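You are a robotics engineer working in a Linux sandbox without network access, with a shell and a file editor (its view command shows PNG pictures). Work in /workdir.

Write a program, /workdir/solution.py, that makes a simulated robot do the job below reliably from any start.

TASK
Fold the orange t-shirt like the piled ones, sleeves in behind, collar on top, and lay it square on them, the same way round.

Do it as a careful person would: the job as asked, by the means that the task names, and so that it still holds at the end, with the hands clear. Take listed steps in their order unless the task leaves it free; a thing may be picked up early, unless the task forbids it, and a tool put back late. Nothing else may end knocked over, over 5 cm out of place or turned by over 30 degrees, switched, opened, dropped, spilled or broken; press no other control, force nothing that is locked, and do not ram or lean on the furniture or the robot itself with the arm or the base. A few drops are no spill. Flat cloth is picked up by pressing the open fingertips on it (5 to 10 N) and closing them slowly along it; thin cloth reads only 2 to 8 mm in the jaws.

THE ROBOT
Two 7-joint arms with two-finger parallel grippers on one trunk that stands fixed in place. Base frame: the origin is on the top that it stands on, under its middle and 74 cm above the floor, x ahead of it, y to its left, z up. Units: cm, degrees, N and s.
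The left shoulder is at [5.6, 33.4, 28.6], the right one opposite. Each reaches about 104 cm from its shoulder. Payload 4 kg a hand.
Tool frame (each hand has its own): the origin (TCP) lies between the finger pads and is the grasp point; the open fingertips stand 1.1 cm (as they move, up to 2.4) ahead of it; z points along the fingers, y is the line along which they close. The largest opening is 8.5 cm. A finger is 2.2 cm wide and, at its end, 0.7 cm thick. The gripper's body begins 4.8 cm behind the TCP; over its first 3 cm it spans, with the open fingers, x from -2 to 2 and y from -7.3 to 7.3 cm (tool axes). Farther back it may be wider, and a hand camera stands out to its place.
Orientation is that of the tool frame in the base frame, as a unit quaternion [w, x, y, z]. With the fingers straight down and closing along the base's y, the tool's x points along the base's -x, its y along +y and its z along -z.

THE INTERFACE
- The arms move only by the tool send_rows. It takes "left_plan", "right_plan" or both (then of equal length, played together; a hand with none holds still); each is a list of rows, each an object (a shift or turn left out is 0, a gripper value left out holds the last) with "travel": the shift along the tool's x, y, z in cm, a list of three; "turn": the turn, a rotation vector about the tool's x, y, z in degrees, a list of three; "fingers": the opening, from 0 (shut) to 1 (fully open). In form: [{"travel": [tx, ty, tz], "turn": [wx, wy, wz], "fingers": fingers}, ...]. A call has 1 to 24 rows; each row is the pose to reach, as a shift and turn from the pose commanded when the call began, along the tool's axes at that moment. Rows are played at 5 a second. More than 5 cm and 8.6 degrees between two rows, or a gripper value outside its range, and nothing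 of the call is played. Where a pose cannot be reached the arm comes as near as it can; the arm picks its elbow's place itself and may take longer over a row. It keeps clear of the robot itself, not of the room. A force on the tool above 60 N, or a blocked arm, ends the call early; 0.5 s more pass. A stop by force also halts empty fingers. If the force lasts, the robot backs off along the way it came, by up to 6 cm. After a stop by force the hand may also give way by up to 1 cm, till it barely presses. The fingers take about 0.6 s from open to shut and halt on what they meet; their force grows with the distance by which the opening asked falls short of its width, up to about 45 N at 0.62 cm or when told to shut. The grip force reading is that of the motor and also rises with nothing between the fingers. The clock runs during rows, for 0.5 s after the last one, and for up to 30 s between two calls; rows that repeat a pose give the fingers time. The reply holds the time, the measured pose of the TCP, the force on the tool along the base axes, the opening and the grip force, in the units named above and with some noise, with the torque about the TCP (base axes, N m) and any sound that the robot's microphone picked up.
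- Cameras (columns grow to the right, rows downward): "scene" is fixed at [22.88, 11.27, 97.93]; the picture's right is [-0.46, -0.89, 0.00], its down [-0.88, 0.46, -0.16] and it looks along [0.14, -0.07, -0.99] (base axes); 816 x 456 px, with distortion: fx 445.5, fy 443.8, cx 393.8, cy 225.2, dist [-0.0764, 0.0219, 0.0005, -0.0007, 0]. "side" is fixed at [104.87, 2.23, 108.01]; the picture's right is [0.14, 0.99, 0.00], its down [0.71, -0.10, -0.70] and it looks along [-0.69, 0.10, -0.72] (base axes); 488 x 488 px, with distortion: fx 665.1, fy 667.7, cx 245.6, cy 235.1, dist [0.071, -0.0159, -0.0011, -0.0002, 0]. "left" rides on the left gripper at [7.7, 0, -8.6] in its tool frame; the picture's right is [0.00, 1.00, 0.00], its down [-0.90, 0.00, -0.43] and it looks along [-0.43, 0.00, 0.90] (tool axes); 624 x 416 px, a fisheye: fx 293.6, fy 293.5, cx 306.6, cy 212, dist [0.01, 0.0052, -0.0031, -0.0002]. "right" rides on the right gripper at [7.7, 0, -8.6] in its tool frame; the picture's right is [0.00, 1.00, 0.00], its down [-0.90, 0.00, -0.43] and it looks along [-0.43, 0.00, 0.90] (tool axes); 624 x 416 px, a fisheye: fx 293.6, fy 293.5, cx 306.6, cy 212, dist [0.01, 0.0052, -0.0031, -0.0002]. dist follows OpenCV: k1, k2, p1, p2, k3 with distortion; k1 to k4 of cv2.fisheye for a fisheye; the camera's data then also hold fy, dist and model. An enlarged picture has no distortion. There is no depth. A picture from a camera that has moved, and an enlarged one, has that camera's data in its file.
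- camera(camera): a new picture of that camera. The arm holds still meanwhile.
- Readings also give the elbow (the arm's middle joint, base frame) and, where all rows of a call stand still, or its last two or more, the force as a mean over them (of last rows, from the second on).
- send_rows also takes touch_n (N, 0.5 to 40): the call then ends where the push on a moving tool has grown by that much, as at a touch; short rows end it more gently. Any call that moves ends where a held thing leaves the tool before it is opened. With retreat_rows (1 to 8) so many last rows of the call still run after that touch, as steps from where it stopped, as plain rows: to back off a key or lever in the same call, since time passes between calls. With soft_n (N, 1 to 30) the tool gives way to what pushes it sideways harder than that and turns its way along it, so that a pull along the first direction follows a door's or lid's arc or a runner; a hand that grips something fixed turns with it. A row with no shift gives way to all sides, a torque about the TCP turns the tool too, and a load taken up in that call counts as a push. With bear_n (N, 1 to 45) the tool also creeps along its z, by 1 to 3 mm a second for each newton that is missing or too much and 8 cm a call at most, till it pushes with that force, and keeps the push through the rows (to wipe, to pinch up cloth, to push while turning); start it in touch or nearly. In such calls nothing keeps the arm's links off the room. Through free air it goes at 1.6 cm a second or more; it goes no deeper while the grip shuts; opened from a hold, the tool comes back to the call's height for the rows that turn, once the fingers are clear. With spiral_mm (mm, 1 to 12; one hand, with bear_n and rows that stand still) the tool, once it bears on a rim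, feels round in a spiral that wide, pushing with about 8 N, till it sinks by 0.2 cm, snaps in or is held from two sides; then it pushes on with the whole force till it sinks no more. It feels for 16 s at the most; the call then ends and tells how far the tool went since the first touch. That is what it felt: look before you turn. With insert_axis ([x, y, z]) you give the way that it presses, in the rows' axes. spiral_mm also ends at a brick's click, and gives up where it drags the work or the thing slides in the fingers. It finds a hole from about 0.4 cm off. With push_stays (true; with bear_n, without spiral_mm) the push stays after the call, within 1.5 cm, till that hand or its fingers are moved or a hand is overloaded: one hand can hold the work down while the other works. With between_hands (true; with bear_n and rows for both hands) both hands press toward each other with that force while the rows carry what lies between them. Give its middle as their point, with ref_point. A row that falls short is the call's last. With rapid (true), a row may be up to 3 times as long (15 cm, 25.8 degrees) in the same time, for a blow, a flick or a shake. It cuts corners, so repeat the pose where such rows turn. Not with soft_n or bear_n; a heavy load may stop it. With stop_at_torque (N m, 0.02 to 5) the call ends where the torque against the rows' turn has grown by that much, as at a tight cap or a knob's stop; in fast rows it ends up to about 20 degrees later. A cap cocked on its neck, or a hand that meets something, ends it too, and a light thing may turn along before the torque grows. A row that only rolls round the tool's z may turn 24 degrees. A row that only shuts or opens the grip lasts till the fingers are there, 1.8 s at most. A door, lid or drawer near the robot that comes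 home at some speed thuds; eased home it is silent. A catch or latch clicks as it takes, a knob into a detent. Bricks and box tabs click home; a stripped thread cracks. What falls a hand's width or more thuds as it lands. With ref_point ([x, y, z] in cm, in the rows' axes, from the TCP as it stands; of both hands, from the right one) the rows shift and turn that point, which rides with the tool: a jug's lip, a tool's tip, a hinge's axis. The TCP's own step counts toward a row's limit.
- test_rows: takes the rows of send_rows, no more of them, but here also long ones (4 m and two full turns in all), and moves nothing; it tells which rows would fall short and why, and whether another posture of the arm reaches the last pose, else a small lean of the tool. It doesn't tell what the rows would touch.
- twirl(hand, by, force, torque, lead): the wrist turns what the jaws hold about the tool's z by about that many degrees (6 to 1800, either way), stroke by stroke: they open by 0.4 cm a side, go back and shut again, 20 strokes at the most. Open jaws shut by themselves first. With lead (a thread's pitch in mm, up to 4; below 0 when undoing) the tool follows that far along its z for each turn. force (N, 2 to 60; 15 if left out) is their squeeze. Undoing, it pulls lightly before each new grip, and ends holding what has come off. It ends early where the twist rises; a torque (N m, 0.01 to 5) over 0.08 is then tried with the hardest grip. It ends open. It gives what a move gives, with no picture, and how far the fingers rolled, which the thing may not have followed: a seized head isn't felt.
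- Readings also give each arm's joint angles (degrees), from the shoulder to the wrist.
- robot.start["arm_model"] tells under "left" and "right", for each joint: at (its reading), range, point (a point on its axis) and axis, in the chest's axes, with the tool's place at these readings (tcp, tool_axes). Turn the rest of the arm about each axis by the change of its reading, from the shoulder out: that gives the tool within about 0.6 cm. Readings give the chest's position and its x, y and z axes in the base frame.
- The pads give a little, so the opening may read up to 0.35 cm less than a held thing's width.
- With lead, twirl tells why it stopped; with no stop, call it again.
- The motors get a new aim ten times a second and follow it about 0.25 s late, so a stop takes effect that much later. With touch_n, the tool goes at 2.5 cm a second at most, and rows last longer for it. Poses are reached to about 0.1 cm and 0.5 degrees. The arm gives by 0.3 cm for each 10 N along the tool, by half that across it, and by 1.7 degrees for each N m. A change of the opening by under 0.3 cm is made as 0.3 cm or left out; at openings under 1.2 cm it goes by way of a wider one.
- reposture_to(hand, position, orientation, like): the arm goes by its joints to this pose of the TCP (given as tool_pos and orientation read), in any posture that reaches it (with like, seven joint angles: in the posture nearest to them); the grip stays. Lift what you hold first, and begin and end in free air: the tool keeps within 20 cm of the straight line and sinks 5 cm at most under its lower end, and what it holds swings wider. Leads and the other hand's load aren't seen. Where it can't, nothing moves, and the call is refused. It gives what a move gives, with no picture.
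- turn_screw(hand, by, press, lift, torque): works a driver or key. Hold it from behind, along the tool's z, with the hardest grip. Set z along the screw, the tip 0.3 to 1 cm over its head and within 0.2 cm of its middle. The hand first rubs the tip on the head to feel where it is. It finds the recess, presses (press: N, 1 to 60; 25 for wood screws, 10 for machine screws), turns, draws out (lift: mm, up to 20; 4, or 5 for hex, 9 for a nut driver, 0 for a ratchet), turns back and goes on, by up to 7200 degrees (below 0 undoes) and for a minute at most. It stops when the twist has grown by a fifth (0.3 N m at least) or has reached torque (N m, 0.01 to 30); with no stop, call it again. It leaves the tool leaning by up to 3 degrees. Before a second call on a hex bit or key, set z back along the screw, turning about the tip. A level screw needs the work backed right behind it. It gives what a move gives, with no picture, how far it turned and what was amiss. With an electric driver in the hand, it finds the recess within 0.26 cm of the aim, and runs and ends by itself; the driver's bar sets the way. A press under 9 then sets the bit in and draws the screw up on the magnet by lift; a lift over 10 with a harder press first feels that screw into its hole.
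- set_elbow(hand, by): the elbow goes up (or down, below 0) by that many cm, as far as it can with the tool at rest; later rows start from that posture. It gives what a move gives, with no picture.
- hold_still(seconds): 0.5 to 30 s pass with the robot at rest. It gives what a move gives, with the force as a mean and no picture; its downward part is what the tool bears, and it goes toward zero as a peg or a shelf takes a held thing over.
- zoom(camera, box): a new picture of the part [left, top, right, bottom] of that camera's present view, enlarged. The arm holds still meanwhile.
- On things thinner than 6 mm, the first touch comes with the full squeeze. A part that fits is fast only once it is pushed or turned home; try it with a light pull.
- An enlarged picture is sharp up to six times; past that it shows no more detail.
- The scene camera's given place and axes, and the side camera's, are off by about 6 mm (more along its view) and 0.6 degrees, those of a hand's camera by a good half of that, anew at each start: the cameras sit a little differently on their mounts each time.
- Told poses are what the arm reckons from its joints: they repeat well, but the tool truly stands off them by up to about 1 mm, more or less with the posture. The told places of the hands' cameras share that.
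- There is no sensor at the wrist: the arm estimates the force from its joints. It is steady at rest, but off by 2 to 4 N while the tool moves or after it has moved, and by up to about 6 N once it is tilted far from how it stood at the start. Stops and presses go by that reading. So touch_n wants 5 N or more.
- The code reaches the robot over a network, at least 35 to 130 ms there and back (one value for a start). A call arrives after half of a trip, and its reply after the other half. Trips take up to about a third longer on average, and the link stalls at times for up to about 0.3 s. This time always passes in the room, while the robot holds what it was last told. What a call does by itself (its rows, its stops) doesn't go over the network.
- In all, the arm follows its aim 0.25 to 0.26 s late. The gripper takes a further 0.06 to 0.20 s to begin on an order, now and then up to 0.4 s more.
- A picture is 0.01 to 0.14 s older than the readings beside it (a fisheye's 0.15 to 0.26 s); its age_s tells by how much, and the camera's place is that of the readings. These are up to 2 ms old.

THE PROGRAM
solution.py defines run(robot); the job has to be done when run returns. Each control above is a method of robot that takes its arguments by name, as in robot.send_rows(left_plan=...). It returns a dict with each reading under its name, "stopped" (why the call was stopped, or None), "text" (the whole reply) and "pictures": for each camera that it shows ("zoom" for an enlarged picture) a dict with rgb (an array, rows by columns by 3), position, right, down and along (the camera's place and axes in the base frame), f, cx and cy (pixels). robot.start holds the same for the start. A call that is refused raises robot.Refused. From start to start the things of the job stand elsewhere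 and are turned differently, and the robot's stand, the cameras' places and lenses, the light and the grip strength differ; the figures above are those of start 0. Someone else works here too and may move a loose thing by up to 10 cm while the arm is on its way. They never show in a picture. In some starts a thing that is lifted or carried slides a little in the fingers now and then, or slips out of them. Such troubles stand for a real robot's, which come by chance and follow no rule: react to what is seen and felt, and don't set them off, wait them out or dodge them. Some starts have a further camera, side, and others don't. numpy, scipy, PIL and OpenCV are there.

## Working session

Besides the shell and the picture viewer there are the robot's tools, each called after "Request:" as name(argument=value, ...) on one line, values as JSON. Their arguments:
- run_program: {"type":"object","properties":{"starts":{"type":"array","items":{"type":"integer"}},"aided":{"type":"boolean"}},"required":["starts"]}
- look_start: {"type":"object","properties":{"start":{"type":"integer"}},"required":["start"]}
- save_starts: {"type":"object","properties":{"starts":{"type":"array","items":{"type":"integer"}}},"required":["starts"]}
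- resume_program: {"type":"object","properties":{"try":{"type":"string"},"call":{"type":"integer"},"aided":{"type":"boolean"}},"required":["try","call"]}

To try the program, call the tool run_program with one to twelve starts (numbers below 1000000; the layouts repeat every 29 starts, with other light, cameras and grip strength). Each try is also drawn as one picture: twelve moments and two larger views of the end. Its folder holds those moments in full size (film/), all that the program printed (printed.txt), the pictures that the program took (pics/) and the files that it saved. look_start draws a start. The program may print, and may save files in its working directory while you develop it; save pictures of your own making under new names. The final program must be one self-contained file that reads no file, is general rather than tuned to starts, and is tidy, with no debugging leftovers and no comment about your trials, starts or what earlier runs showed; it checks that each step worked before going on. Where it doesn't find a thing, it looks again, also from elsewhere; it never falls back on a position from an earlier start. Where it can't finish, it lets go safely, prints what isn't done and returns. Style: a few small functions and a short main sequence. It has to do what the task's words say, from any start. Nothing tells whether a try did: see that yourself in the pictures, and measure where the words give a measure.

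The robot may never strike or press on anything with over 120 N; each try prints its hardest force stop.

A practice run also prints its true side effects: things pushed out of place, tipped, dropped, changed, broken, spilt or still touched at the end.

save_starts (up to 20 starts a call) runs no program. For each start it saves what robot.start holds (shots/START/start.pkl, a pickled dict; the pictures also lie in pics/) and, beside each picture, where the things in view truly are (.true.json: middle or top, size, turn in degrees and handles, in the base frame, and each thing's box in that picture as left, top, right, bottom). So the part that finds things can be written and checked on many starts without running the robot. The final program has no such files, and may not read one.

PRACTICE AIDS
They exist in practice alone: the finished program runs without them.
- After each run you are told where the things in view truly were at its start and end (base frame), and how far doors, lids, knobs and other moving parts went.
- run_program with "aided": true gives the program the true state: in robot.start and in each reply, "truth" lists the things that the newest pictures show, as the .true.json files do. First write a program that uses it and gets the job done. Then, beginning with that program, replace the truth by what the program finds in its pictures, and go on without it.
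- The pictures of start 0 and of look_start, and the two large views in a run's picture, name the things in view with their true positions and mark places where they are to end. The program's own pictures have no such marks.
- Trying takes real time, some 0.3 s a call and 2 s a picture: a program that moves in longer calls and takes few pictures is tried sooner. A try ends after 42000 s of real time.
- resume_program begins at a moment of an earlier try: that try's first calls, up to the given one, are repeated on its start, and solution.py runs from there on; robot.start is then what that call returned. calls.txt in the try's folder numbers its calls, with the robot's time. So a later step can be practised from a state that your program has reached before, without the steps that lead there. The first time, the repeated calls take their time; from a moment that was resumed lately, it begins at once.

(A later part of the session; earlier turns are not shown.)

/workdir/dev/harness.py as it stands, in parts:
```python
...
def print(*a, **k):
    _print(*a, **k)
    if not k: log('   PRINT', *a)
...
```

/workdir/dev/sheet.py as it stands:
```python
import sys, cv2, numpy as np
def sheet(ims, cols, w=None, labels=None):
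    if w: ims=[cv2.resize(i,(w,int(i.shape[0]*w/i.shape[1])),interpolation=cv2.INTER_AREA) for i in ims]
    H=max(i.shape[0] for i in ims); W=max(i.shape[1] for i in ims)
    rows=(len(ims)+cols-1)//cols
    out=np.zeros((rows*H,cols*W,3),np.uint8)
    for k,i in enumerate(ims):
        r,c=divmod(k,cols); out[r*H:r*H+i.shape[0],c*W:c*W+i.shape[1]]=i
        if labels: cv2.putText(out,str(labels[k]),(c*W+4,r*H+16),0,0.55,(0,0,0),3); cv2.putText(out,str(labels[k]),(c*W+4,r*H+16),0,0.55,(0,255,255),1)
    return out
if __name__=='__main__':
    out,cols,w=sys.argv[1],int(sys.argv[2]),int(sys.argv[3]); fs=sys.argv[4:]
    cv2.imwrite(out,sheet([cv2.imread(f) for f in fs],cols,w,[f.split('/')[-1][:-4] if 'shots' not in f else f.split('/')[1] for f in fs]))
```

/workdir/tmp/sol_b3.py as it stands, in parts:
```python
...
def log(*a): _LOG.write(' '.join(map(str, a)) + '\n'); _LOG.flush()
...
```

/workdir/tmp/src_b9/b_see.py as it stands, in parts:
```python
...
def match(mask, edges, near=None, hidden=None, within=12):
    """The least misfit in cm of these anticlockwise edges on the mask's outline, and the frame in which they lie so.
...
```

View /workdir/tmp/a.png

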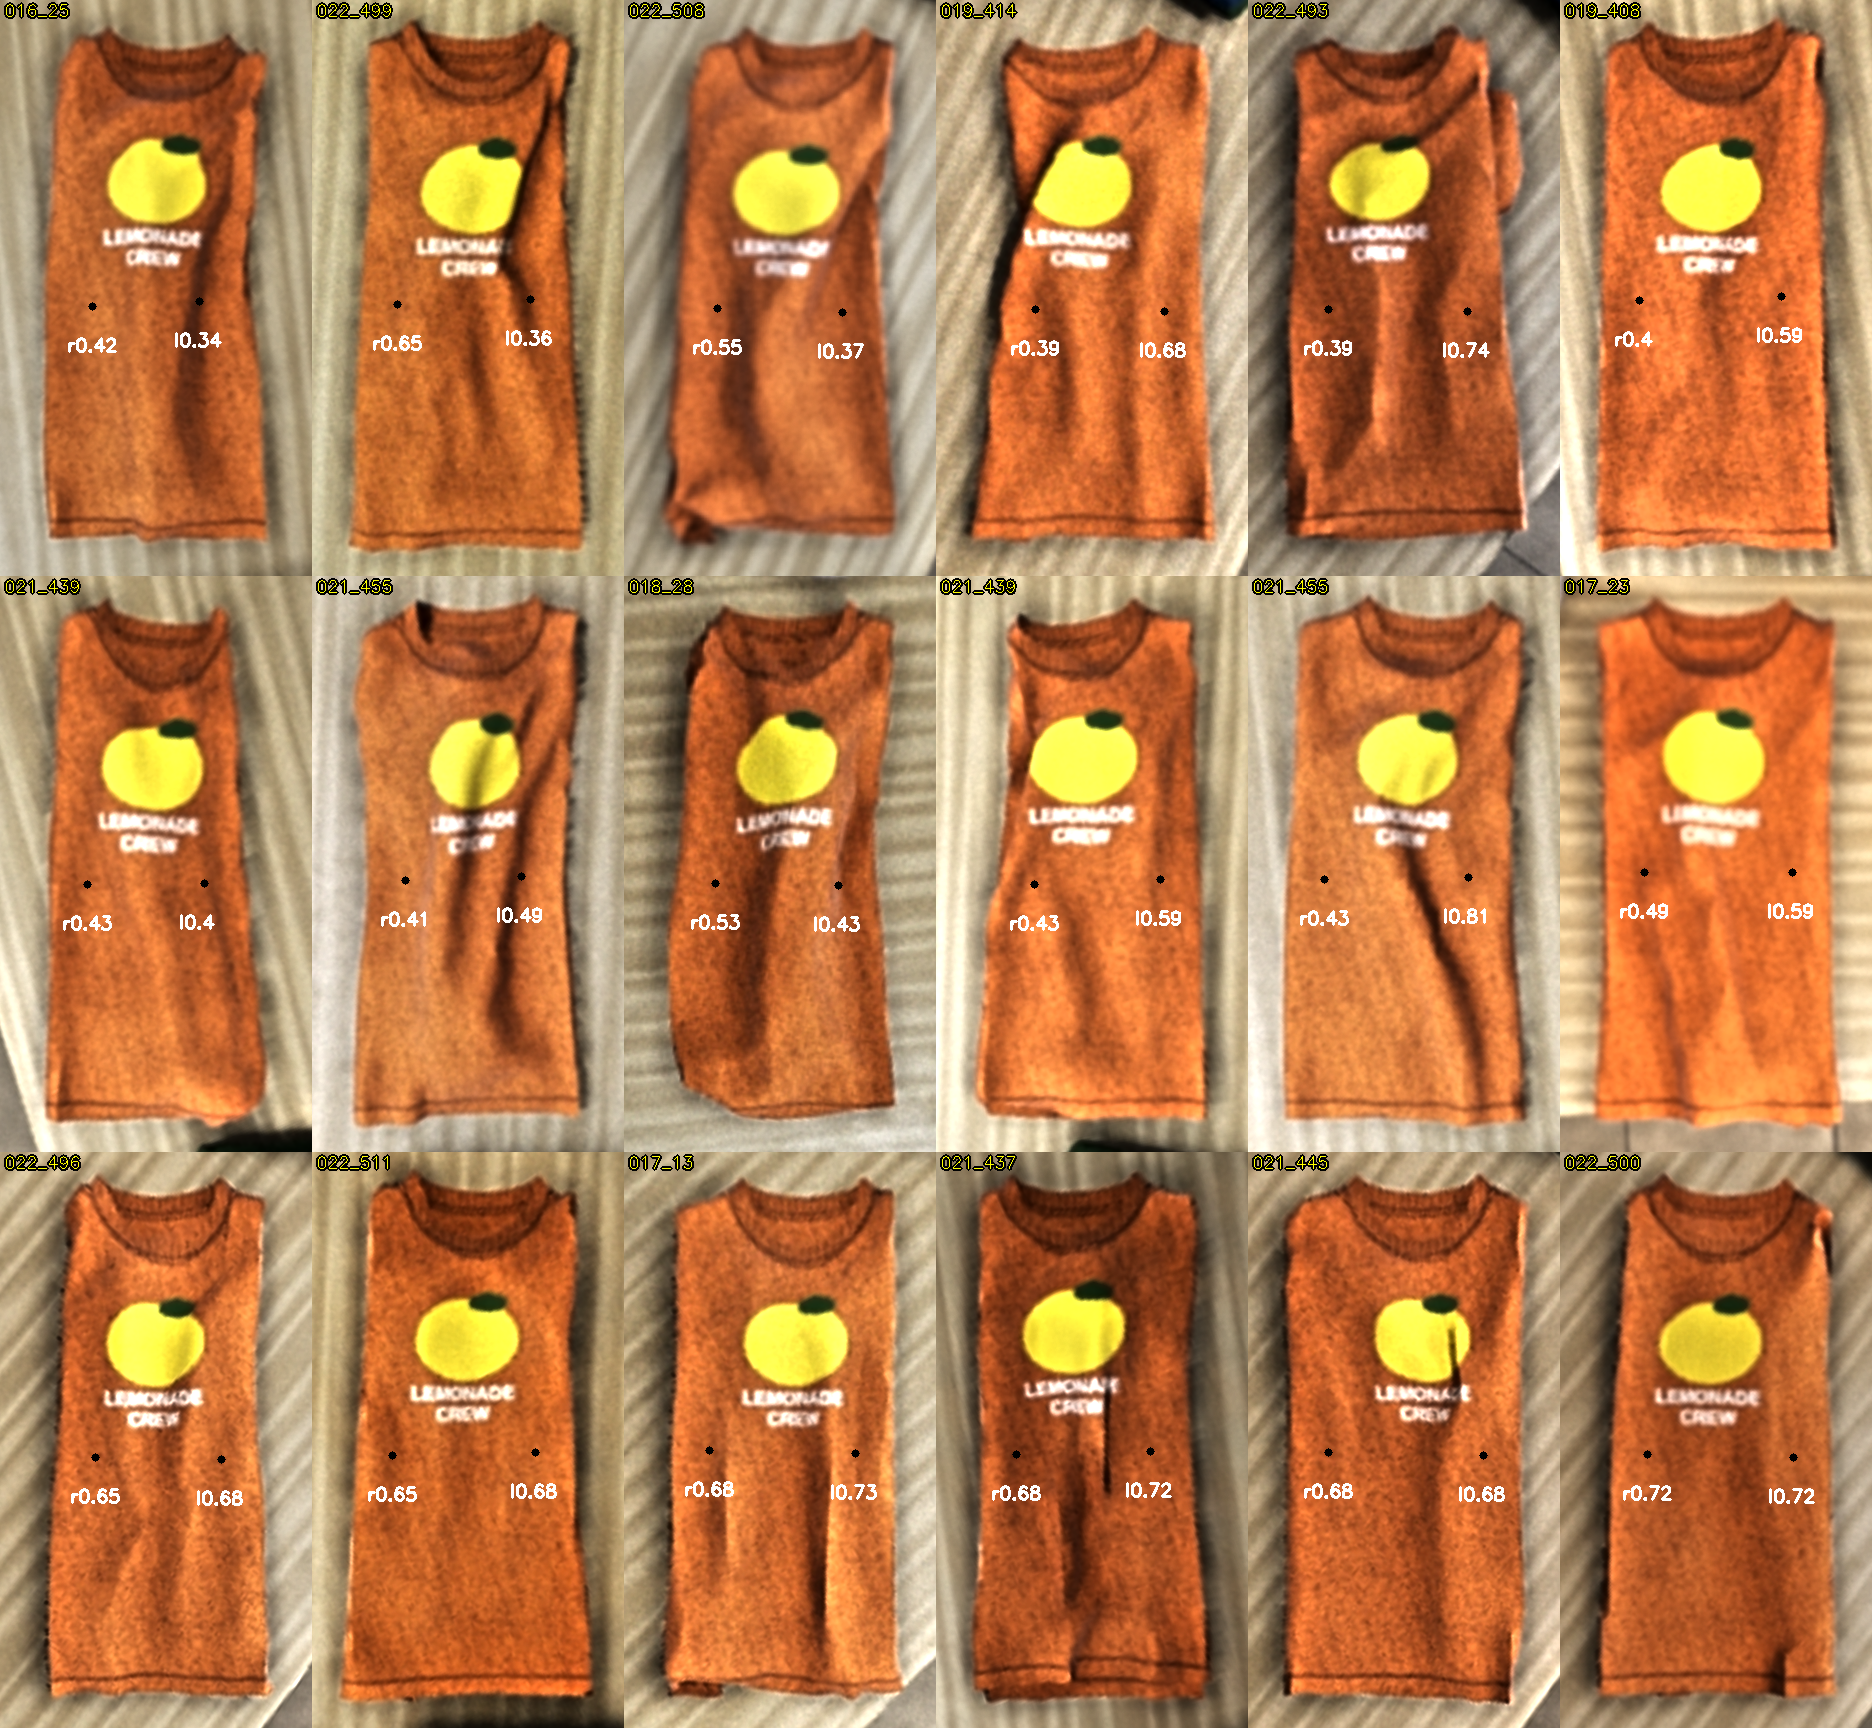

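```bash
cd /workdir; cat tmp/f3.py | head -40; cat > tmp/h4.py <<'EOF'
"""waist widths by the order of tucking"""
import sys; sys.path.insert(0,'/workdir/dev')
from fin import *
import ast
for d in sorted(glob.glob('/workdir/runs/0[12][0-9]_start*')):
    run=os.path.basename(d)
    if run<'016' or not os.path.exists(d+'/log.txt'): continue
    T=[]; pin={}; top=None
    for l in open(d+'/log.txt'):
        parts=re.findall(r'\| ([lr]) (\S+) F(\S+) w(\S+) ff(\d+)',l)
        m=re.search(r'look_for_shirt\S* \w+ TRUTH.* top (\S+)',l)
        if m and T and len(T[-1])==2: T[-1].append(m[1])
        if 'tuck/pinch/press_and_close' in l and len(parts)==2 and float(parts[0][3])<2: T.append([np.mean([complex(*ast.literal_eval(p[1])[:2]) for p in parts]),[(p[3],round(np.hypot(*ast.literal_eval(p[1])[4:]))) for p in parts]])
        if 'pile_up/pinch/press_and_close' in l: pin.update({h:complex(*ast.literal_eval(p)[:2]) for h,p,*_ in parts})
        elif 'pile_up/hang/carry' in l and pin:
            W={p[0]:p[3] for p in parts}; s=run.ljust(13)+' n%d'%len(T)
            for t in T[-2:]:
                h=min(pin,key=lambda h:abs(pin[h]-t[0])); s+=' | %s %s %s top %s %s'%(h,W[h].ljust(4),'THIN' if float(W[h])<.5 else '    ',t[2:],t[1])
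            print(s); pin={}; T=[]
EOF
python3 tmp/h4.py
```

```text
"""Edges of the shirt about its true middle line, before and after each tuck."""
import sys,glob,os,re,ast,pickle; sys.path.insert(0,'/workdir/dev')
import mock,cam,numpy as np,cv2
from multiprocessing import Pool
S=mock.load()
def job(run):
    L=open(f'/workdir/runs/{run}/log.txt').read().split('\n'); F=[f for f in sorted(glob.glob(f'/workdir/runs/{run}/pics/*.png')) if not os.path.basename(f).startswith('000') and re.search('left|right',os.path.basename(f))]; k=0; out=[]; last=None
    for l in L:
        m=re.match(r'\d+ t\S+ w\d+ (\S+) (left|right)( TRUTH own (\S+) neck (\S+) open \S+ top (\S+)|$)',l)
        if m: last=(F[k] if k<len(F) else None),m; k+=1
        m=re.match(r'   match n11 (\S+) at \((\S+),(\S+)\) (\S+)',l)
        if m and last and last[0] and last[1][4]:
            f=S.Frame(complex(float(m[2]),float(m[3])),S.heading(float(m[4]))); v=S.read_view(cam.load(last[0]),.6); q=f.local(S.MAP[v.shirt]); n=f.local(complex(*ast.literal_eval(last[1][5])[:2]))
            e=[(q.imag[abs(q.real-x)<.5].max(),q.imag[abs(q.real-x)<.5].min()) if (abs(q.real-x)<.5).any() else (0,0) for x in (-5,-13,-22,-31,-38)]; p=f.local(S.MAP[v.printed]).mean() if v.printed.any() else 0j
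            out.append(dict(kind='look',f=last[0],frame=(f.origin,f.ahead),neck=n,edges=np.array(e),printed=p,misfit=float(m[1])))
        m=re.match(r'\d+ t\S+ w\d+ tuck/pinch/press_and_close',l)
        if m and 'TOUCH' not in l and out:
            H=[(h,[float(a) for a in p.split(',')]) for h,p,w in re.findall(r'\| ([lr]) \[([^]]*)\] F\S+ w(\S+)',l) if float(w)<1.3]
            if H: out.append(dict(kind='pinch',at=[(h,S.Frame(*[o for o in out if o['kind']=='look'][-1]['frame']).local(complex(*p[:2])),p) for h,p in H]))
        if l.startswith('   ALL ['):
            T={t['name'].split()[-2]:t for t in ast.literal_eval(l[7:])}
            if 'blue' in T and 'orange' in T:
                o=complex(*T['blue']['centre'][:2]); a=S.heading(T['blue']['yaw']+90); n=complex(*T['orange']['neck'][:2]); a*=np.sign(((n-o)/a).real); c=np.array([(complex(*p[:2])-o)/a for p in T['orange']['corners']]); n=(n-o)/a
                out.append(dict(kind='piled',neck=n,rel=n.imag-c[c.real>0].imag.mean()))
    return out
if __name__=='__main__':
    runs=[os.path.basename(d) for d in sorted(glob.glob('/workdir/runs/0[12][0-9]_start*')) if os.path.exists(d+'/log.txt') and os.path.basename(d)>=sys.argv[1]]
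    with Pool(2) as p: R=p.map(job,runs)
    pickle.dump(dict(zip(runs,R)),open('/workdir/tmp/tucks.pkl','wb'))
    for run,r in zip(runs,R):
        print(run)
        for o in r:
            if o['kind']=='look': print('  ',os.path.basename(o['f'])[:3],'%.2f neck %4.1f %4.1f print %4.1f  L'%(o['misfit'],o['neck'].real,o['neck'].imag,o['printed'].imag),*['%4.1f'%a for a in o['edges'][:,0]],' R',*['%4.1f'%-a for a in o['edges'][:,1]])
            elif o['kind']=='pinch': print('      pinch',*['%s %.1f %.1f'%(h,z.real,z.imag) for h,z,_ in o['at']])
            else: print('      PILED neck %.1f rel %.1f'%(o['neck'].imag,o['rel']))
016_start17   n4 | l 0.51      top ['2.9'] [('0.35', 15), ('0.4', 10)] | l 0.51      top ['2.9'] [('0.45', 15), ('0.4', 10)]
016_start24   n2 | r 0.64      top ['2.6'] [('0.36', 0), ('0.4', 4)] | l 0.68      top ['3.2'] [('0.24', 0), ('0.4', 0)]
016_start25   n2 | r 0.42 THIN top ['3.2'] [('0.23', 0), ('0.34', 15)] | l 0.34 THIN top ['3.8'] [('0.23', 5), ('0.34', 32)]
016_start26   n2 | r 0.52      top ['2.9'] [('0.44', 0), ('0.36', 10)] | l 0.6       top ['2.7'] [('0.36', 0), ('0.36', 23)]
016_start9    n2 | l 0.64      top ['3.4'] [('0.36', 6), ('0.36', 20)] | r 0.6       top ['3.1'] [('0.36', 4), ('0.33', 0)]
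017_start13   n2 | r 0.68      top ['4.0'] [('0.32', 23), ('0.35', 14)] | l 0.73      top ['2.6'] [('0.35', 14), ('0.35', 10)]
017_start19   n2 | r 0.64      top ['4.2'] [('0.32', 17), ('0.35', 15)] | l 0.64      top ['3.1'] [('0.32', 18), ('0.38', 0)]
017_start23   n2 | r 0.49 THIN top ['5.5'] [('0.26', 24), ('0.26', 3)] | l 0.59      top ['3.4'] [('0.36', 0), ('0.36', 0)]
018_start1    n2 | r 0.59      top ['2.9'] [('0.36', 25), ('0.4', 13)] | l 0.72      top ['2.9'] [('0.32', 13), ('0.36', 10)]
018_start16   n2 | r 0.64      top ['2.7'] [('0.38', 19), ('0.38', 18)] | l 0.77      top ['3.5'] [('0.38', 11), ('0.32', 15)]
018_start28   n2 | r 0.53      top ['3.3'] [('0.36', 30), ('0.29', 21)] | l 0.43 THIN top ['4.3'] [('0.36', 31), ('0.36', 0)]
019_start408  n2 | r 0.4  THIN top ['3.3'] [('0.23', 0), ('0.36', 10)] | l 0.59      top ['3.0'] [('0.4', 0), ('0.33', 29)]
019_start414  n2 | r 0.39 THIN top ['3.2'] [('0.31', 21), ('0.47', 10)] | l 0.68      top ['3.1'] [('0.44', 4), ('0.39', 8)]
019_start417  n2 | r 0.65      top ['2.7'] [('0.36', 24), ('0.32', 13)] | l 0.65      top ['2.9'] [('0.29', 9), ('0.36', 7)]
019_start420  n2 | r 0.65      top ['3.6'] [('0.36', 24), ('0.36', 14)] | l 0.73      top ['3.0'] [('0.31', 11), ('0.36', 8)]
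019_start421  n2 | r 0.59      top ['2.5'] [('0.36', 0), ('0.36', 13)] | l 0.76      top ['2.7'] [('0.45', 0), ('0.31', 2)]
019_start428  n2 | r 0.68      top ['2.9'] [('0.49', 0), ('0.4', 7)] | l 0.65      top ['3.1'] [('0.52', 0), ('0.4', 25)]
021_start437  n2 | r 0.68      top ['2.9'] [('0.32', 0), ('0.36', 10)] | l 0.72      top ['3.2'] [('0.4', 0), ('0.4', 32)]
021_start437  n2 | r 0.68      top ['3.3'] [('0.36', 0), ('0.4', 10)] | l 0.64      top ['2.6'] [('0.4', 0), ('0.36', 33)]
021_start439  n2 | r 0.43 THIN top ['3.1'] [('0.25', 0), ('0.37', 7)] | l 0.59      top ['3.3'] [('0.43', 0), ('0.37', 18)]
021_start439  n2 | r 0.43 THIN top ['3.3'] [('0.25', 0), ('0.37', 14)] | l 0.4  THIN top ['3.7'] [('0.25', 0), ('0.37', 35)]
021_start440  n2 | r 0.65      top ['3.0'] [('0.31', 0), ('0.4', 8)] | l 0.78      top ['2.7'] [('0.4', 11), ('0.4', 25)]
021_start440  n2 | r 0.65      top ['3.1'] [('0.4', 0), ('0.4', 4)] | l 0.68      top ['2.9'] [('0.28', 9), ('0.37', 20)]
021_start445  n2 | r 0.52      top ['3.2'] [('0.29', 24), ('0.36', 11)] | l 0.6       top ['3.1'] [('0.31', 11), ('0.31', 7)]
021_start445  n2 | r 0.68      top ['2.7'] [('0.31', 28), ('0.31', 11)] | l 0.68      top ['2.9'] [('0.36', 11), ('0.29', 7)]
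021_start455  n2 | r 0.43 THIN top ['3.3'] [('0.27', 0), ('0.41', 11)] | l 0.81      top ['3.7'] [('0.35', 6), ('0.27', 34)]
021_start455  n2 | r 0.41 THIN top ['3.3'] [('0.24', 0), ('0.35', 2)] | l 0.49 THIN top ['4.7'] [('0.24', 6), ('0.32', 25)]
021_start462  n2 | r 0.64      top ['2.4'] [('0.35', 0), ('0.29', 11)] | l 0.64      top ['2.7'] [('0.29', 0), ('0.32', 35)]
022_start493  n2 | r 0.39 THIN top ['3.1'] [('0.27', 18), ('0.23', 18)] | l 0.74      top ['3.1'] [('0.23', 11), ('0.51', 13)]
022_start494  n2 | r 0.65      top ['2.6'] [('0.28', 24), ('0.33', 13)] | l 0.68      top ['3.1'] [('0.4', 8), ('0.33', 11)]
022_start496  n2 | r 0.65      top ['2.5'] [('0.3', 28), ('0.27', 10)] | l 0.68      top ['3.0'] [('0.3', 13), ('0.34', 4)]
022_start499  n2 | r 0.65      top ['2.9'] [('0.4', 0), ('0.4', 4)] | l 0.36 THIN top ['4.0'] [('0.29', 0), ('0.36', 23)]
022_start500  n2 | r 0.72      top ['3.9'] [('0.36', 21), ('0.36', 15)] | l 0.72      top ['3.1'] [('0.36', 8), ('0.39', 10)]
022_start502  n2 | l 0.52      top ['2.7'] [('0.28', 14), ('0.36', 21)] | r 0.64      top ['2.5'] [('0.32', 15), ('0.36', 0)]
022_start508  n2 | r 0.55      top ['2.6'] [('0.44', 0), ('0.33', 13)] | l 0.37 THIN top ['3.6'] [('0.41', 0), ('0.3', 0)]
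022_start511  n2 | r 0.65      top ['3.2'] [('0.44', 0), ('0.36', 10)] | l 0.68      top ['2.5'] [('0.41', 4), ('0.41', 35)]
022_start518  n2 | r 0.64      top ['3.5'] [('0.55', 0), ('0.43', 11)] | l 0.75      top ['3.4'] [('0.32', 7), ('0.35', 29)]
```

```bash
cd /workdir; cat > tmp/h5.py <<'EOF'
"""tuck pinches: place, force and width"""
import glob,os,re,ast,numpy as np,sys
R=[]
for d in sorted(glob.glob('runs/0[12][0-9]_start*')):
    if os.path.basename(d)<sys.argv[1] or not os.path.exists(d+'/log.txt'): continue
    H={'l':[],'r':[]}
    for l in open(d+'/log.txt'):
        m=re.match(r'   match n11 (\S+) at \((\S+),(\S+)\) (\S+)',l)
        if m: o,a=complex(float(m[2]),float(m[3])),np.exp(1j*np.radians(float(m[4])))
        parts=re.findall(r'\| ([lr]) (\S+) F(\S+) w(\S+) ff(\d+)',l)
        if 'tuck/pinch/press_and_close' in l:
            for h,p,F,w,ff in parts: H[h].append((ast.literal_eval(p),ast.literal_eval(F),float(w),int(ff)))
        elif 'tuck/carry' in l and H['l']:
            for h,p,F,w,ff in parts:
                t,c=H[h][-2:]; z=(complex(*c[0][:2])-o)/a
                R.append((z.real>-20,float(w),'%-13s %s at %5.1f %4.1f lean %3.0f | touch z %.1f Fz %2d w %.2f | shut z %.1f Fz %2d w %.2f ff %2d | held %s ff %s | n%d'%(os.path.basename(d),h,z.real,z.imag,np.hypot(*c[0][4:]),t[0][2],t[1][2],t[2],c[0][2],c[1][2],c[2],c[3],w,ff,len(H[h])),c[1][2],c[2]))
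            H={'l':[],'r':[]}
for e in (0,1):
    Q=sorted(r for r in R if r[0]==e); print('collar' if e else 'hem',len(Q),np.histogram([q[1] for q in Q],[0,.2,.24,.28,.32,.36,.4,.45,1])[0])
    for q in Q[:22]+Q[-3:]: print(q[2])
    for f in range(-1,9):
        w=[q[1] for q in Q if q[3]==f]
        if w: print('  Fz',f,len(w),np.round(np.mean(w),2),np.mean(np.array(w)<.275).round(2))
EOF
python3 tmp/h5.py 016
```

```text
hem 79 [ 0  6  9 15 14 17 15  3]
016_start25   l at -39.4 -8.8 lean   5 | touch z 0.3 Fz  1 w 3.00 | shut z 0.4 Fz  0 w 0.23 ff 10 | held 0.23 ff 10 | n2
016_start25   l at -39.8  8.7 lean   0 | touch z 0.3 Fz  1 w 3.04 | shut z 0.4 Fz  0 w 0.23 ff  8 | held 0.23 ff 8 | n2
017_start23   r at -40.1  8.7 lean   3 | touch z 0.2 Fz  2 w 2.97 | shut z 0.3 Fz  4 w 0.26 ff 11 | held 0.23 ff 11 | n2
018_start15   r at -39.9  8.6 lean  17 | touch z 0.4 Fz  2 w 3.07 | shut z 0.4 Fz  2 w 0.26 ff  3 | held 0.23 ff 30 | n2
019_start408  l at -39.9  8.8 lean   0 | touch z 0.3 Fz  2 w 3.04 | shut z 0.3 Fz  3 w 0.23 ff 12 | held 0.23 ff 12 | n2
022_start493  r at -39.4  8.9 lean  18 | touch z 0.5 Fz  3 w 3.04 | shut z 0.5 Fz  4 w 0.23 ff 44 | held 0.23 ff 44 | n3
016_start24   l at -39.7 -8.4 lean   0 | touch z 0.2 Fz  1 w 3.04 | shut z 0.3 Fz  4 w 0.24 ff 37 | held 0.24 ff 38 | n2
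016_start26   l at -40.4 -8.6 lean   0 | touch z 0.2 Fz  3 w 3.04 | shut z 0.3 Fz  2 w 0.36 ff  3 | held 0.24 ff 28 | n2
021_start455  l at -39.6 -8.9 lean   6 | touch z 0.4 Fz  3 w 2.97 | shut z 0.4 Fz  2 w 0.24 ff 12 | held 0.24 ff 12 | n3
021_start455  l at -39.8  9.1 lean   0 | touch z 0.2 Fz  3 w 3.00 | shut z 0.3 Fz  3 w 0.24 ff  7 | held 0.24 ff 6 | n3
021_start439  l at -38.6  8.8 lean   0 | touch z 0.5 Fz  3 w 2.94 | shut z 0.5 Fz  2 w 0.25 ff 12 | held 0.25 ff 11 | n3
021_start439  l at -39.6 -8.6 lean   0 | touch z 0.4 Fz  1 w 3.01 | shut z 0.5 Fz  2 w 0.25 ff 17 | held 0.25 ff 17 | n3
021_start439  l at -40.0  8.8 lean   0 | touch z 0.3 Fz  2 w 3.01 | shut z 0.3 Fz  3 w 0.25 ff 12 | held 0.25 ff 12 | n3
021_start455  l at -40.0  9.4 lean   0 | touch z 0.2 Fz  2 w 2.97 | shut z 0.3 Fz  2 w 0.27 ff  4 | held 0.27 ff 4 | n3
022_start496  r at -40.0  8.8 lean  10 | touch z 0.4 Fz  2 w 3.04 | shut z 0.4 Fz  3 w 0.27 ff 11 | held 0.27 ff 11 | n3
019_start421  r at -40.0 -9.1 lean   2 | touch z 0.3 Fz  4 w 3.00 | shut z 0.4 Fz  3 w 0.31 ff 10 | held 0.28 ff 9 | n2
021_start440  l at -39.5 -8.7 lean   9 | touch z 0.3 Fz  3 w 3.01 | shut z 0.4 Fz  3 w 0.28 ff 33 | held 0.28 ff 32 | n3
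022_start494  r at -39.6  9.3 lean  13 | touch z 0.4 Fz  3 w 3.00 | shut z 0.4 Fz  3 w 0.33 ff  4 | held 0.28 ff 4 | n3
022_start502  l at -40.1  9.3 lean  14 | touch z 0.4 Fz  3 w 3.00 | shut z 0.5 Fz  4 w 0.28 ff 10 | held 0.28 ff 11 | n3
018_start28   r at -39.3  9.0 lean  21 | touch z 0.6 Fz  4 w 2.95 | shut z 0.6 Fz  5 w 0.29 ff  9 | held 0.29 ff 10 | n2
019_start417  r at -40.1  9.3 lean  13 | touch z 0.4 Fz  3 w 3.04 | shut z 0.5 Fz  4 w 0.32 ff  6 | held 0.29 ff 5 | n2
021_start445  r at -40.1 -8.7 lean   7 | touch z 0.3 Fz  3 w 3.04 | shut z 0.4 Fz  3 w 0.29 ff 10 | held 0.29 ff 9 | n3
019_start428  l at -40.0 -9.1 lean   0 | touch z 0.3 Fz  2 w 2.95 | shut z 0.4 Fz  3 w 0.52 ff  4 | held 0.49 ff 3 | n2
022_start493  r at -39.8 -9.3 lean  13 | touch z 0.4 Fz  3 w 3.04 | shut z 0.5 Fz  4 w 0.51 ff  7 | held 0.51 ff 6 | n3
022_start518  l at -39.8  8.9 lean   0 | touch z 0.4 Fz  3 w 3.04 | shut z 0.5 Fz  2 w 0.55 ff  6 | held 0.52 ff 6 | n3
  Fz 0 2 0.23 1.0
  Fz 1 1 0.36 0.0
  Fz 2 17 0.33 0.35
  Fz 3 21 0.33 0.19
  Fz 4 25 0.34 0.12
  Fz 5 11 0.36 0.0
  Fz 6 2 0.37 0.0
collar 79 [ 0  2  3 10 14 34 14  2]
019_start408  r at  -2.8 -8.2 lean  29 | touch z 0.7 Fz  4 w 3.04 | shut z 0.7 Fz  4 w 0.33 ff  4 | held 0.2 ff 31 | n2
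022_start493  l at  -3.9 -9.0 lean  11 | touch z 0.4 Fz  3 w 3.08 | shut z 0.5 Fz  4 w 0.23 ff 44 | held 0.23 ff 44 | n3
017_start23   l at  -3.3  8.2 lean  24 | touch z 0.6 Fz  1 w 2.97 | shut z 0.6 Fz  0 w 0.26 ff 16 | held 0.26 ff 16 | n2
021_start455  r at  -3.0 -8.2 lean  34 | touch z 0.8 Fz  2 w 3.00 | shut z 0.8 Fz  3 w 0.27 ff 10 | held 0.27 ff 10 | n3
022_start493  l at  -4.6  7.3 lean  18 | touch z 0.5 Fz  4 w 2.96 | shut z 0.6 Fz  1 w 0.27 ff 44 | held 0.27 ff 44 | n3
022_start494  l at  -3.9  8.5 lean  24 | touch z 0.6 Fz  2 w 3.05 | shut z 0.6 Fz  3 w 0.28 ff 34 | held 0.28 ff 34 | n3
019_start417  l at  -3.0 -8.3 lean   9 | touch z 0.3 Fz  2 w 3.04 | shut z 0.4 Fz  1 w 0.29 ff  8 | held 0.29 ff 8 | n2
021_start445  l at  -5.8  8.1 lean  24 | touch z 0.6 Fz  4 w 2.96 | shut z 0.6 Fz  4 w 0.29 ff 16 | held 0.29 ff 16 | n3
021_start462  r at  -2.8  8.2 lean  11 | touch z 0.4 Fz  3 w 2.99 | shut z 0.4 Fz  4 w 0.29 ff 45 | held 0.29 ff 44 | n3
022_start496  l at  -3.6 -8.2 lean  13 | touch z 0.4 Fz  1 w 3.04 | shut z 0.4 Fz  3 w 0.30 ff 28 | held 0.3 ff 28 | n3
022_start496  l at  -3.8  7.7 lean  28 | touch z 0.7 Fz  2 w 3.00 | shut z 0.8 Fz  2 w 0.30 ff  9 | held 0.3 ff 8 | n3
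019_start414  l at  -4.1  8.2 lean  21 | touch z 0.5 Fz  2 w 3.04 | shut z 0.5 Fz  2 w 0.31 ff  9 | held 0.31 ff 8 | n2
019_start420  l at  -3.4 -8.3 lean  11 | touch z 0.4 Fz  2 w 2.96 | shut z 0.5 Fz  3 w 0.31 ff 11 | held 0.31 ff 12 | n2
021_start445  l at  -3.6 -8.1 lean  11 | touch z 0.4 Fz  4 w 2.99 | shut z 0.4 Fz  4 w 0.31 ff 12 | held 0.31 ff 12 | n3
021_start445  l at  -4.0  8.3 lean  28 | touch z 0.7 Fz  4 w 3.04 | shut z 0.7 Fz  4 w 0.31 ff 13 | held 0.31 ff 13 | n3
017_start13   l at  -5.2  8.2 lean  23 | touch z 0.6 Fz  3 w 3.05 | shut z 0.7 Fz  1 w 0.32 ff  8 | held 0.32 ff 9 | n2
017_start19   l at  -3.8 -8.1 lean  18 | touch z 0.5 Fz  3 w 3.01 | shut z 0.6 Fz  3 w 0.32 ff 11 | held 0.32 ff 12 | n2
017_start19   l at  -5.6  8.2 lean  17 | touch z 0.5 Fz  3 w 3.04 | shut z 0.6 Fz  1 w 0.32 ff 12 | held 0.32 ff 12 | n2
018_start1    l at  -3.2 -8.3 lean  13 | touch z 0.4 Fz  2 w 3.01 | shut z 0.5 Fz  4 w 0.32 ff 32 | held 0.32 ff 32 | n2
021_start455  r at  -3.0 -8.2 lean  25 | touch z 0.6 Fz  1 w 3.00 | shut z 0.7 Fz  3 w 0.32 ff 10 | held 0.32 ff 10 | n3
021_start455  r at  -4.9  8.3 lean   2 | touch z 0.2 Fz  3 w 2.97 | shut z 0.3 Fz  3 w 0.35 ff 15 | held 0.32 ff 15 | n3
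021_start462  r at  -3.5 -8.2 lean  35 | touch z 0.8 Fz  3 w 2.99 | shut z 0.9 Fz  4 w 0.32 ff 14 | held 0.32 ff 13 | n3
022_start508  l at  -6.3  8.0 lean   0 | touch z 0.2 Fz  1 w 2.96 | shut z 0.3 Fz  2 w 0.44 ff  6 | held 0.44 ff 7 | n3
016_start17   l at  -3.1 -8.0 lean  15 | touch z 0.4 Fz  3 w 3.04 | shut z 0.5 Fz  4 w 0.45 ff  9 | held 0.45 ff 8 | n2
019_start421  l at  -4.5  8.3 lean   0 | touch z 0.2 Fz  4 w 3.05 | shut z 0.3 Fz  4 w 0.48 ff 13 | held 0.48 ff 13 | n2
  Fz -1 1 0.38 0.0
  Fz 0 3 0.33 0.33
  Fz 1 11 0.34 0.09
  Fz 2 12 0.37 0.0
  Fz 3 28 0.36 0.04
  Fz 4 21 0.35 0.1
  Fz 5 3 0.37 0.0
```

```bash
cd /workdir; grep -h "folding min\|  piling \|ready\|  site\|pile True" runs/022_start508/log.txt runs/019_start421/log.txt; for r in runs/02[12]_*; do echo $r $(grep -h "folding min\|  piling " $r/log.txt | tr -s ' \n' ' '); done; python3 tmp/n1.py 15 23 26 4 21 22 16 24; cat dev/ideal.py
```

```text
   pile True (29.7,11.7) 149.4 21.7 x 18.1
   folding min 25.2
   site 11.6 (32.5,-45.0) -70
   site 3.3 (30.0,-50.0) -90
   site 13.0 (12.5,-30.0) 170
   site 27.3 (47.5,-22.5) 0
   site 63.1 (37.1,-38.9) -60
   site 138.6 (27.5,-39.2) -90
   ready False 1 47.1875 False 0.4
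   site 64.4 (37.1,-38.9) -60
   site 122.9 (27.5,-39.2) -90
   piling 40.6
   ready True 2 48.3125 True 1.2
   pile True (29.7,11.7) 149.6 21.7 x 18.1
   piling 68.4
   pile True (29.8,11.9) 149.6 21.7 x 18.0
   folding min 26.5
   site 10.8 (45.0,-37.5) -50
   site 3.2 (30.0,-50.0) -90
   site 13.0 (12.5,-30.0) 170
   site 28.3 (47.5,-22.5) 0
   site 61.7 (37.1,-38.9) -60
   site 128.5 (27.5,-39.2) -90
   piling 30.7
   ready True 1 50.1875 True 0.6
   pile True (29.9,11.9) 149.4 21.7 x 18.1
   piling 41.8
   site 105.6 (18.8,-7.3) 120
   site 50.3 (12.7,-17.5) 180
   site 13.2 (32.5,-45.0) -70
   site 3.1 (30.0,-50.0) -90
   site 13.0 (12.5,-30.0) 170
   site 28.7 (47.5,-22.5) 0
   site 12.5 (22.5,-47.5) -100
   site 14.6 (30.0,-50.0) -90
   site 13.6 (12.5,-30.0) 170
   site 27.5 (47.5,-22.5) 0
   site 86.4 (32.5,-35.8) -90
   site 41.5 (16.7,-17.5) 180
   site 58.7 (37.1,-38.9) -60
   site 127.6 (27.5,-39.2) -90
   piling 30.7
   ready True 2 49.4375 True 1.1
   pile True (29.9,11.9) 149.1 21.6 x 18.1
   piling 42.4
runs/021_start437 folding min 16.9 piling 199.0 piling 51.0 piling 17.9 piling 16.9 piling 14.0 piling 15.7
runs/021_start439 folding min 16.0 piling 15.9 piling 22.9 piling 12.5 piling 14.0
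runs/021_start440 folding min 10.4 piling 9.5 piling 12.0 piling 9.4 piling 10.9
runs/021_start445 folding min 13.1 piling 8.7 piling 9.7 piling 9.6 piling 9.7
runs/021_start455 folding min 14.0 piling 11.7 piling 14.4 piling 14.3 piling 16.5
runs/021_start462 folding min 19.5 piling 16.7 piling 22.3
runs/022_start493 folding min 16.7 piling 7.9 piling 12.4
runs/022_start494 folding min 7.3 piling 4.7 piling 6.3
runs/022_start496 folding min 6.1 piling 4.1 piling 6.8
runs/022_start499 folding min 14.4 piling 15.6 piling 19.9
runs/022_start500 folding min 12.2 piling 9.3 piling 9.6
runs/022_start502 folding min 15.9 piling 13.8 piling 15.3
runs/022_start505 folding min 11.0
runs/022_start508 folding min 25.2 piling 40.6 piling 68.4
runs/022_start509 folding min 27.5
runs/022_start511 folding min 12.3 piling 10.0 piling 12.6
runs/022_start514 folding min 21.4
runs/022_start518 folding min 13.3 piling 11.0 piling 12.8
"""Plans the usual sequence on every layout with ideal cloth shapes, and draws it."""
import sys,pickle,json,time; sys.path.insert(0,'/workdir/dev'); sys.path.insert(0,'/workdir/tmp')
import mock,cam,numpy as np,cv2
from n1 import S,scene,px,base,OUT,STAND
from sheet import sheet
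from multiprocessing import Pool
F=S.Frame; H=S.heading
def ring(f): return S.outline(S.read_view(cam.load('/workdir/runs/'+f)).shirt)[::3]
def mask(r): m=np.zeros(S.MAP.shape,np.uint8); cv2.fillPoly(m,[px(r)],1); return m>0
HEAP=F(31.3+1.7j,S.unit(35.2+10.8j-31.3-1.7j)).local(ring('017_start0/pics/011_left.png'))
TRAIL=F(32.5-47.5j,H(-100)).local(ring('017_start15/pics/029_right.png'))
O=F(17.5+7.5j,H(160)); OPEN=O.local(ring('017_start16/pics/050_left.png')); SK=O.local(6+14.5j),H(151-160)
def job(i):
    sc=scene(i); tr=json.load(open(f'/workdir/shots/{i}/pics/000_scene.true.json'))['things'][0]; W=[]; notes=[]; ims=[]; st={}
    def pinch(rig,s,ways,shirt,*a,**k):
        im=base(sc); im[shirt]=(150,180,255); W.append(ways)
        for h,w in ways.items():
            if w[0,2]<9:
                col=(0,0,255) if h=='left' else (0,140,0); cv2.polylines(im,[px(S.place_of(w))],False,col,2); cv2.circle(im,px(S.place_of(w[0])),6,col,-1); cv2.circle(im,px(S.place_of(w[min(4,len(w)-1)])),8,col,2)
        ims.append(im); notes.append('%.0f/%.0f g%.0f e%.0f'%(st['c'],max(S.posture(h,w)[0].max() for h,w in ways.items()),S.gaps(*(S.posture(h,w)[1] for h,w in ways.items())).diagonal().min(),min(S.lookup(sc.edge,S.place_of(w[0])) for w in ways.values() if w[0,2]<9)))
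    S.pinch=pinch; S.hang=S.carry=S.let_go=lambda *a,**k:None; S.stretch=lambda r,s,w:w; ch=S.cheapest
    def ch2(r):
        r=ch(r)
        if sys._getframe(1).f_code.co_name not in ('best_pair',): st['c']=r[0]; st['r']=r
        return r
    S.cheapest=ch2
    def show(r): cv2.polylines(ims[-1],[px(r)],True,(0,0,0),1); return mask(r)
    c=sc.heap; m=mask(F(c,S.unit(complex(*tr['own_corners'][3][:2])-c)).world(HEAP)); t=time.process_time()
    trail=S.draw_out(None,sc,m,S.broad_corner(sc,m),50); m=show(trail.world(TRAIL))
    S.look_for_shirt=lambda *a:S.View(m,m,m,m); place,held=S.open_out(None,sc,trail); site=st['r'][1]
    same=site.local(held[0]).imag>0; f=(lambda z:z) if same else np.conj; m=show(site.world(f(OPEN))); sk=F(site.world(f(SK[0])),site.ahead*f(SK[1])); notes[-1]+=' same' if same else ' mirror'
    for n,turn in enumerate((False,True)):
        sk=S.spread(None,sc,m,sk,S.BY_HEM,turn); m=show(sk.world(OUT)); notes[-1]+=' f%.0f/%.0f l%.0f'%(S.folding_cost(sc,sk),sc.folding[1].min(),S.lying_cost(sc,F(np.array([[sk.origin]]),np.array([[sk.ahead]])))[0])
    S.cheapest=ch; notes[0]='%d %s cpu%.0f'%(i,notes[0],time.process_time()-t)
    return [im[40:360,100:600][::-1,::-1].copy() for im in ims],notes
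if __name__=='__main__':
    ids=[int(a) for a in sys.argv[1:]]
    with Pool(2,maxtasksperchild=1) as p: R=p.map(job,ids,1)
    cv2.imwrite('/workdir/tmp/a.png',sheet([a for r in R for a in r[0]],8,240,[a for r in R for a in r[1]]))
```

View /workdir/tmp/a.png

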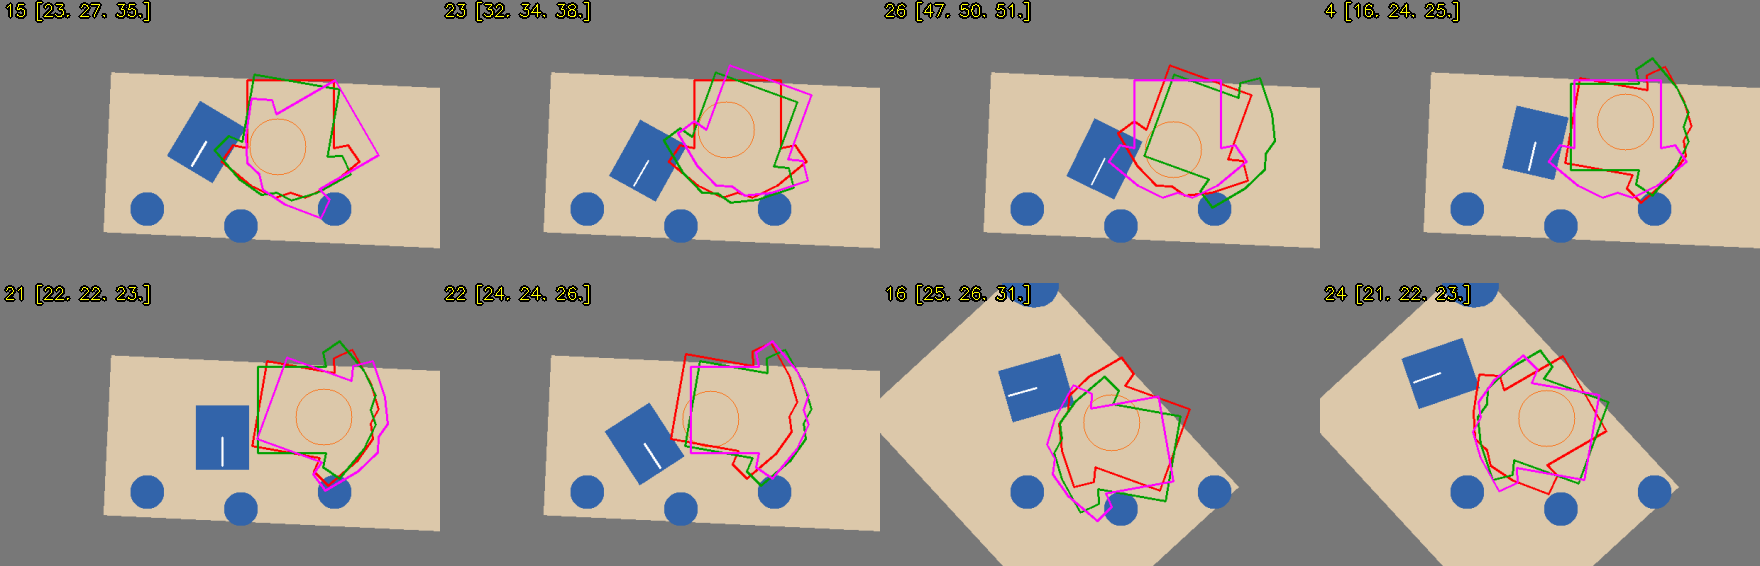

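```bash
cd /workdir; cp tmp/a.png tmp/b.png; sed -i "s#'/workdir/tmp/a.png'#'/workdir/tmp/c.png'#" dev/ideal.py; time python3 dev/ideal.py 15 23 26 4 21 22 16 24; sed -i "s#'/workdir/tmp/c.png'#'/workdir/tmp/a.png'#" dev/ideal.py
```

```text
multiprocessing.pool.RemoteTraceback: 
"""
Traceback (most recent call last):
  File "/workdir/dev/ideal.py", line 30, in job
    S.look_for_shirt=lambda *a:S.View(m,m,m,m); place,held=S.open_out(None,sc,trail); site=st['r'][1]
                                                           ~~~~~~~~~~^^^^^^^^^^^^^^^
  File "solution.py", line 1018, in open_out
    rig.squeeze()
    ^^^^^^^^^^^
AttributeError: 'NoneType' object has no attribute 'squeeze'
"""

The above exception was the direct cause of the following exception:

Traceback (most recent call last):
  File "/workdir/dev/ideal.py", line 38, in <module>
    with Pool(2,maxtasksperchild=1) as p: R=p.map(job,ids,1)
                                            ~~~~~^^^^^^^^^^^
AttributeError: 'NoneType' object has no attribute 'squeeze'

real	0m23.825s
user	0m45.558s
sys	0m0.376s
```

```bash
cd /workdir; head -5 runs/022_start508/calls.txt | cut -c1-400; sed -n 84,90p runs/022_start508/calls.txt | cut -c1-400; cat dev/edit.py; cat tmp/g1.py; python3 tmp/g1.py | tail -40
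```

```text
1 7.8 s reposture_to
2 15.4 s reposture_to
3 15.5 s camera
4 15.6 s camera
5 18.6 s send_rows
84 173.9 s send_rows
85 175.6 s send_rows
86 177.2 s send_rows
87 179.1 s send_rows
88 179.2 s camera
89 179.3 s camera
90 182.4 s send_rows
def edit(p,pairs):
    s=open(p).read()
    for a,b in pairs:
        if isinstance(a,tuple): a=s[s.index(a[0]):s.index(a[1],s.index(a[0]))] if a[1] else s[s.index(a[0]):]
        assert s.count(a)==1,(a,s.count(a)); s=s.replace(a,b)
    open(p,'w').write(s)
"""grip widths after the pinch against slips"""
import glob,os,re,collections,numpy as np
R=collections.defaultdict(list)
for d in sorted(glob.glob('/workdir/runs/0[12][0-9]_start*/log.txt')):
    run=d.split('/')[-2]
    if run<'016': continue
    L=open(d).read().split('\n'); cur={}; op=None; sq=False
    def flush():
        for h,v in cur.items(): R[op].append((run,h,*v))
        cur.clear()
    for l in L:
        m=re.match(r'(\d+) t\S+ w\d+ (\S+)',l)
        if m:
            H=re.findall(r'\| ([lr]) \[([^]]*)\] F\S+ w(\S+) ff(\S+)',l)
            if 'press_and_close' in m[2] and 'TOUCH' not in l:
                for h,p,w,ff in H:
                    if .11<float(w)<2.4: op=m[2].split('/')[0]; cur[h]=[int(m[1]),float(w),float(ff),float(w),False]
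            elif 'let_go' in m[2] or 'put_down' in m[2]: flush()
            else:
                for h,p,w,ff in H:
                    if h in cur:
                        if float(w)<=.12 or ('left the tool' in l and ('(%s'%h) in l): cur[h][4]=m[2].split('/')[-2][:5]+':%s'%w
                        else: cur[h][3]=min(cur[h][3],float(w))
    flush()
for op,r in R.items():
    w=np.array([x[3] for x in r]); print(op,len(r),'hist',np.histogram(w,[.1,.175,.225,.275,.35,.5,3])[0],'ff<15:',sum(x[4]<15 for x in r))
    for x in r:
        if x[6]: print('    SLIP',x)
    print('    thin ok:',[(x[0][-8:],x[3],x[4],x[5]) for x in r if x[3]<.225 and not x[6]])
draw_out 94 hist [ 0  0  1 17 62 14] ff<15: 57
    thin ok: []
open_out 172 hist [  2   8   7  19 105  31] ff<15: 72
    SLIP ('017_start15', 'l', 30, 0.43, 8.0, 0.17, 'open_:0.0')
    SLIP ('017_start15', 'l', 63, 0.13, 30.0, 0.13, 'hang:0.0')
    SLIP ('018_start21', 'l', 114, 0.28, 5.0, 0.24, 'open_:0.08')
    SLIP ('019_start414', 'l', 31, 0.31, 3.0, 0.29, 'open_:0.0')
    SLIP ('019_start428', 'l', 54, 0.32, 5.0, 0.23, 'open_:0.0')
    SLIP ('022_start505', 'r', 33, 0.52, 2.0, 0.49, 'open_:0.0')
    thin ok: [('7_start0', 0.2, 45.0, 0.2), ('_start16', 0.19, 28.0, 0.19), ('_start21', 0.2, 24.0, 0.2), ('start408', 0.2, 6.0, 0.2), ('start421', 0.2, 42.0, 0.2), ('start428', 0.16, 24.0, 0.16), ('start439', 0.19, 9.0, 0.15), ('start440', 0.19, 33.0, 0.19), ('start514', 0.2, 9.0, 0.15)]
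spread 215 hist [  7  16  21  64 100   7] ff<15: 139
    SLIP ('017_start16', 'r', 47, 0.16, 28.0, 0.16, 'hang:0.06')
    SLIP ('022_start505', 'r', 93, 0.13, 20.0, 0.13, 'hang:0.0')
    SLIP ('022_start509', 'l', 69, 0.15, 2.0, 0.15, 'hang:0.0')
    thin ok: [('_start24', 0.2, 38.0, 0.2), ('_start13', 0.16, 8.0, 0.16), ('_start19', 0.19, 42.0, 0.19), ('_start23', 0.17, 45.0, 0.17), ('_start23', 0.2, 6.0, 0.2), ('_start16', 0.19, 28.0, 0.19), ('start421', 0.2, 8.0, 0.2), ('start437', 0.2, 29.0, 0.2), ('start439', 0.19, 7.0, 0.19), ('start440', 0.19, 33.0, 0.19), ('start455', 0.19, 7.0, 0.19), ('start455', 0.19, 36.0, 0.19), ('start462', 0.2, 44.0, 0.2), ('start462', 0.17, 44.0, 0.17), ('start493', 0.2, 44.0, 0.2), ('start494', 0.2, 34.0, 0.2), ('start494', 0.2, 34.0, 0.2), ('start508', 0.22, 6.0, 0.22), ('start509', 0.15, 29.0, 0.15), ('start514', 0.2, 10.0, 0.2)]
tuck 161 hist [ 0  1 18 41 97  4] ff<15: 127
    thin ok: [('_start15', 0.2, 30.0, 0.2)]
pile_up 74 hist [ 0  0  0  1  4 69] ff<15: 22
    thin ok: []
```

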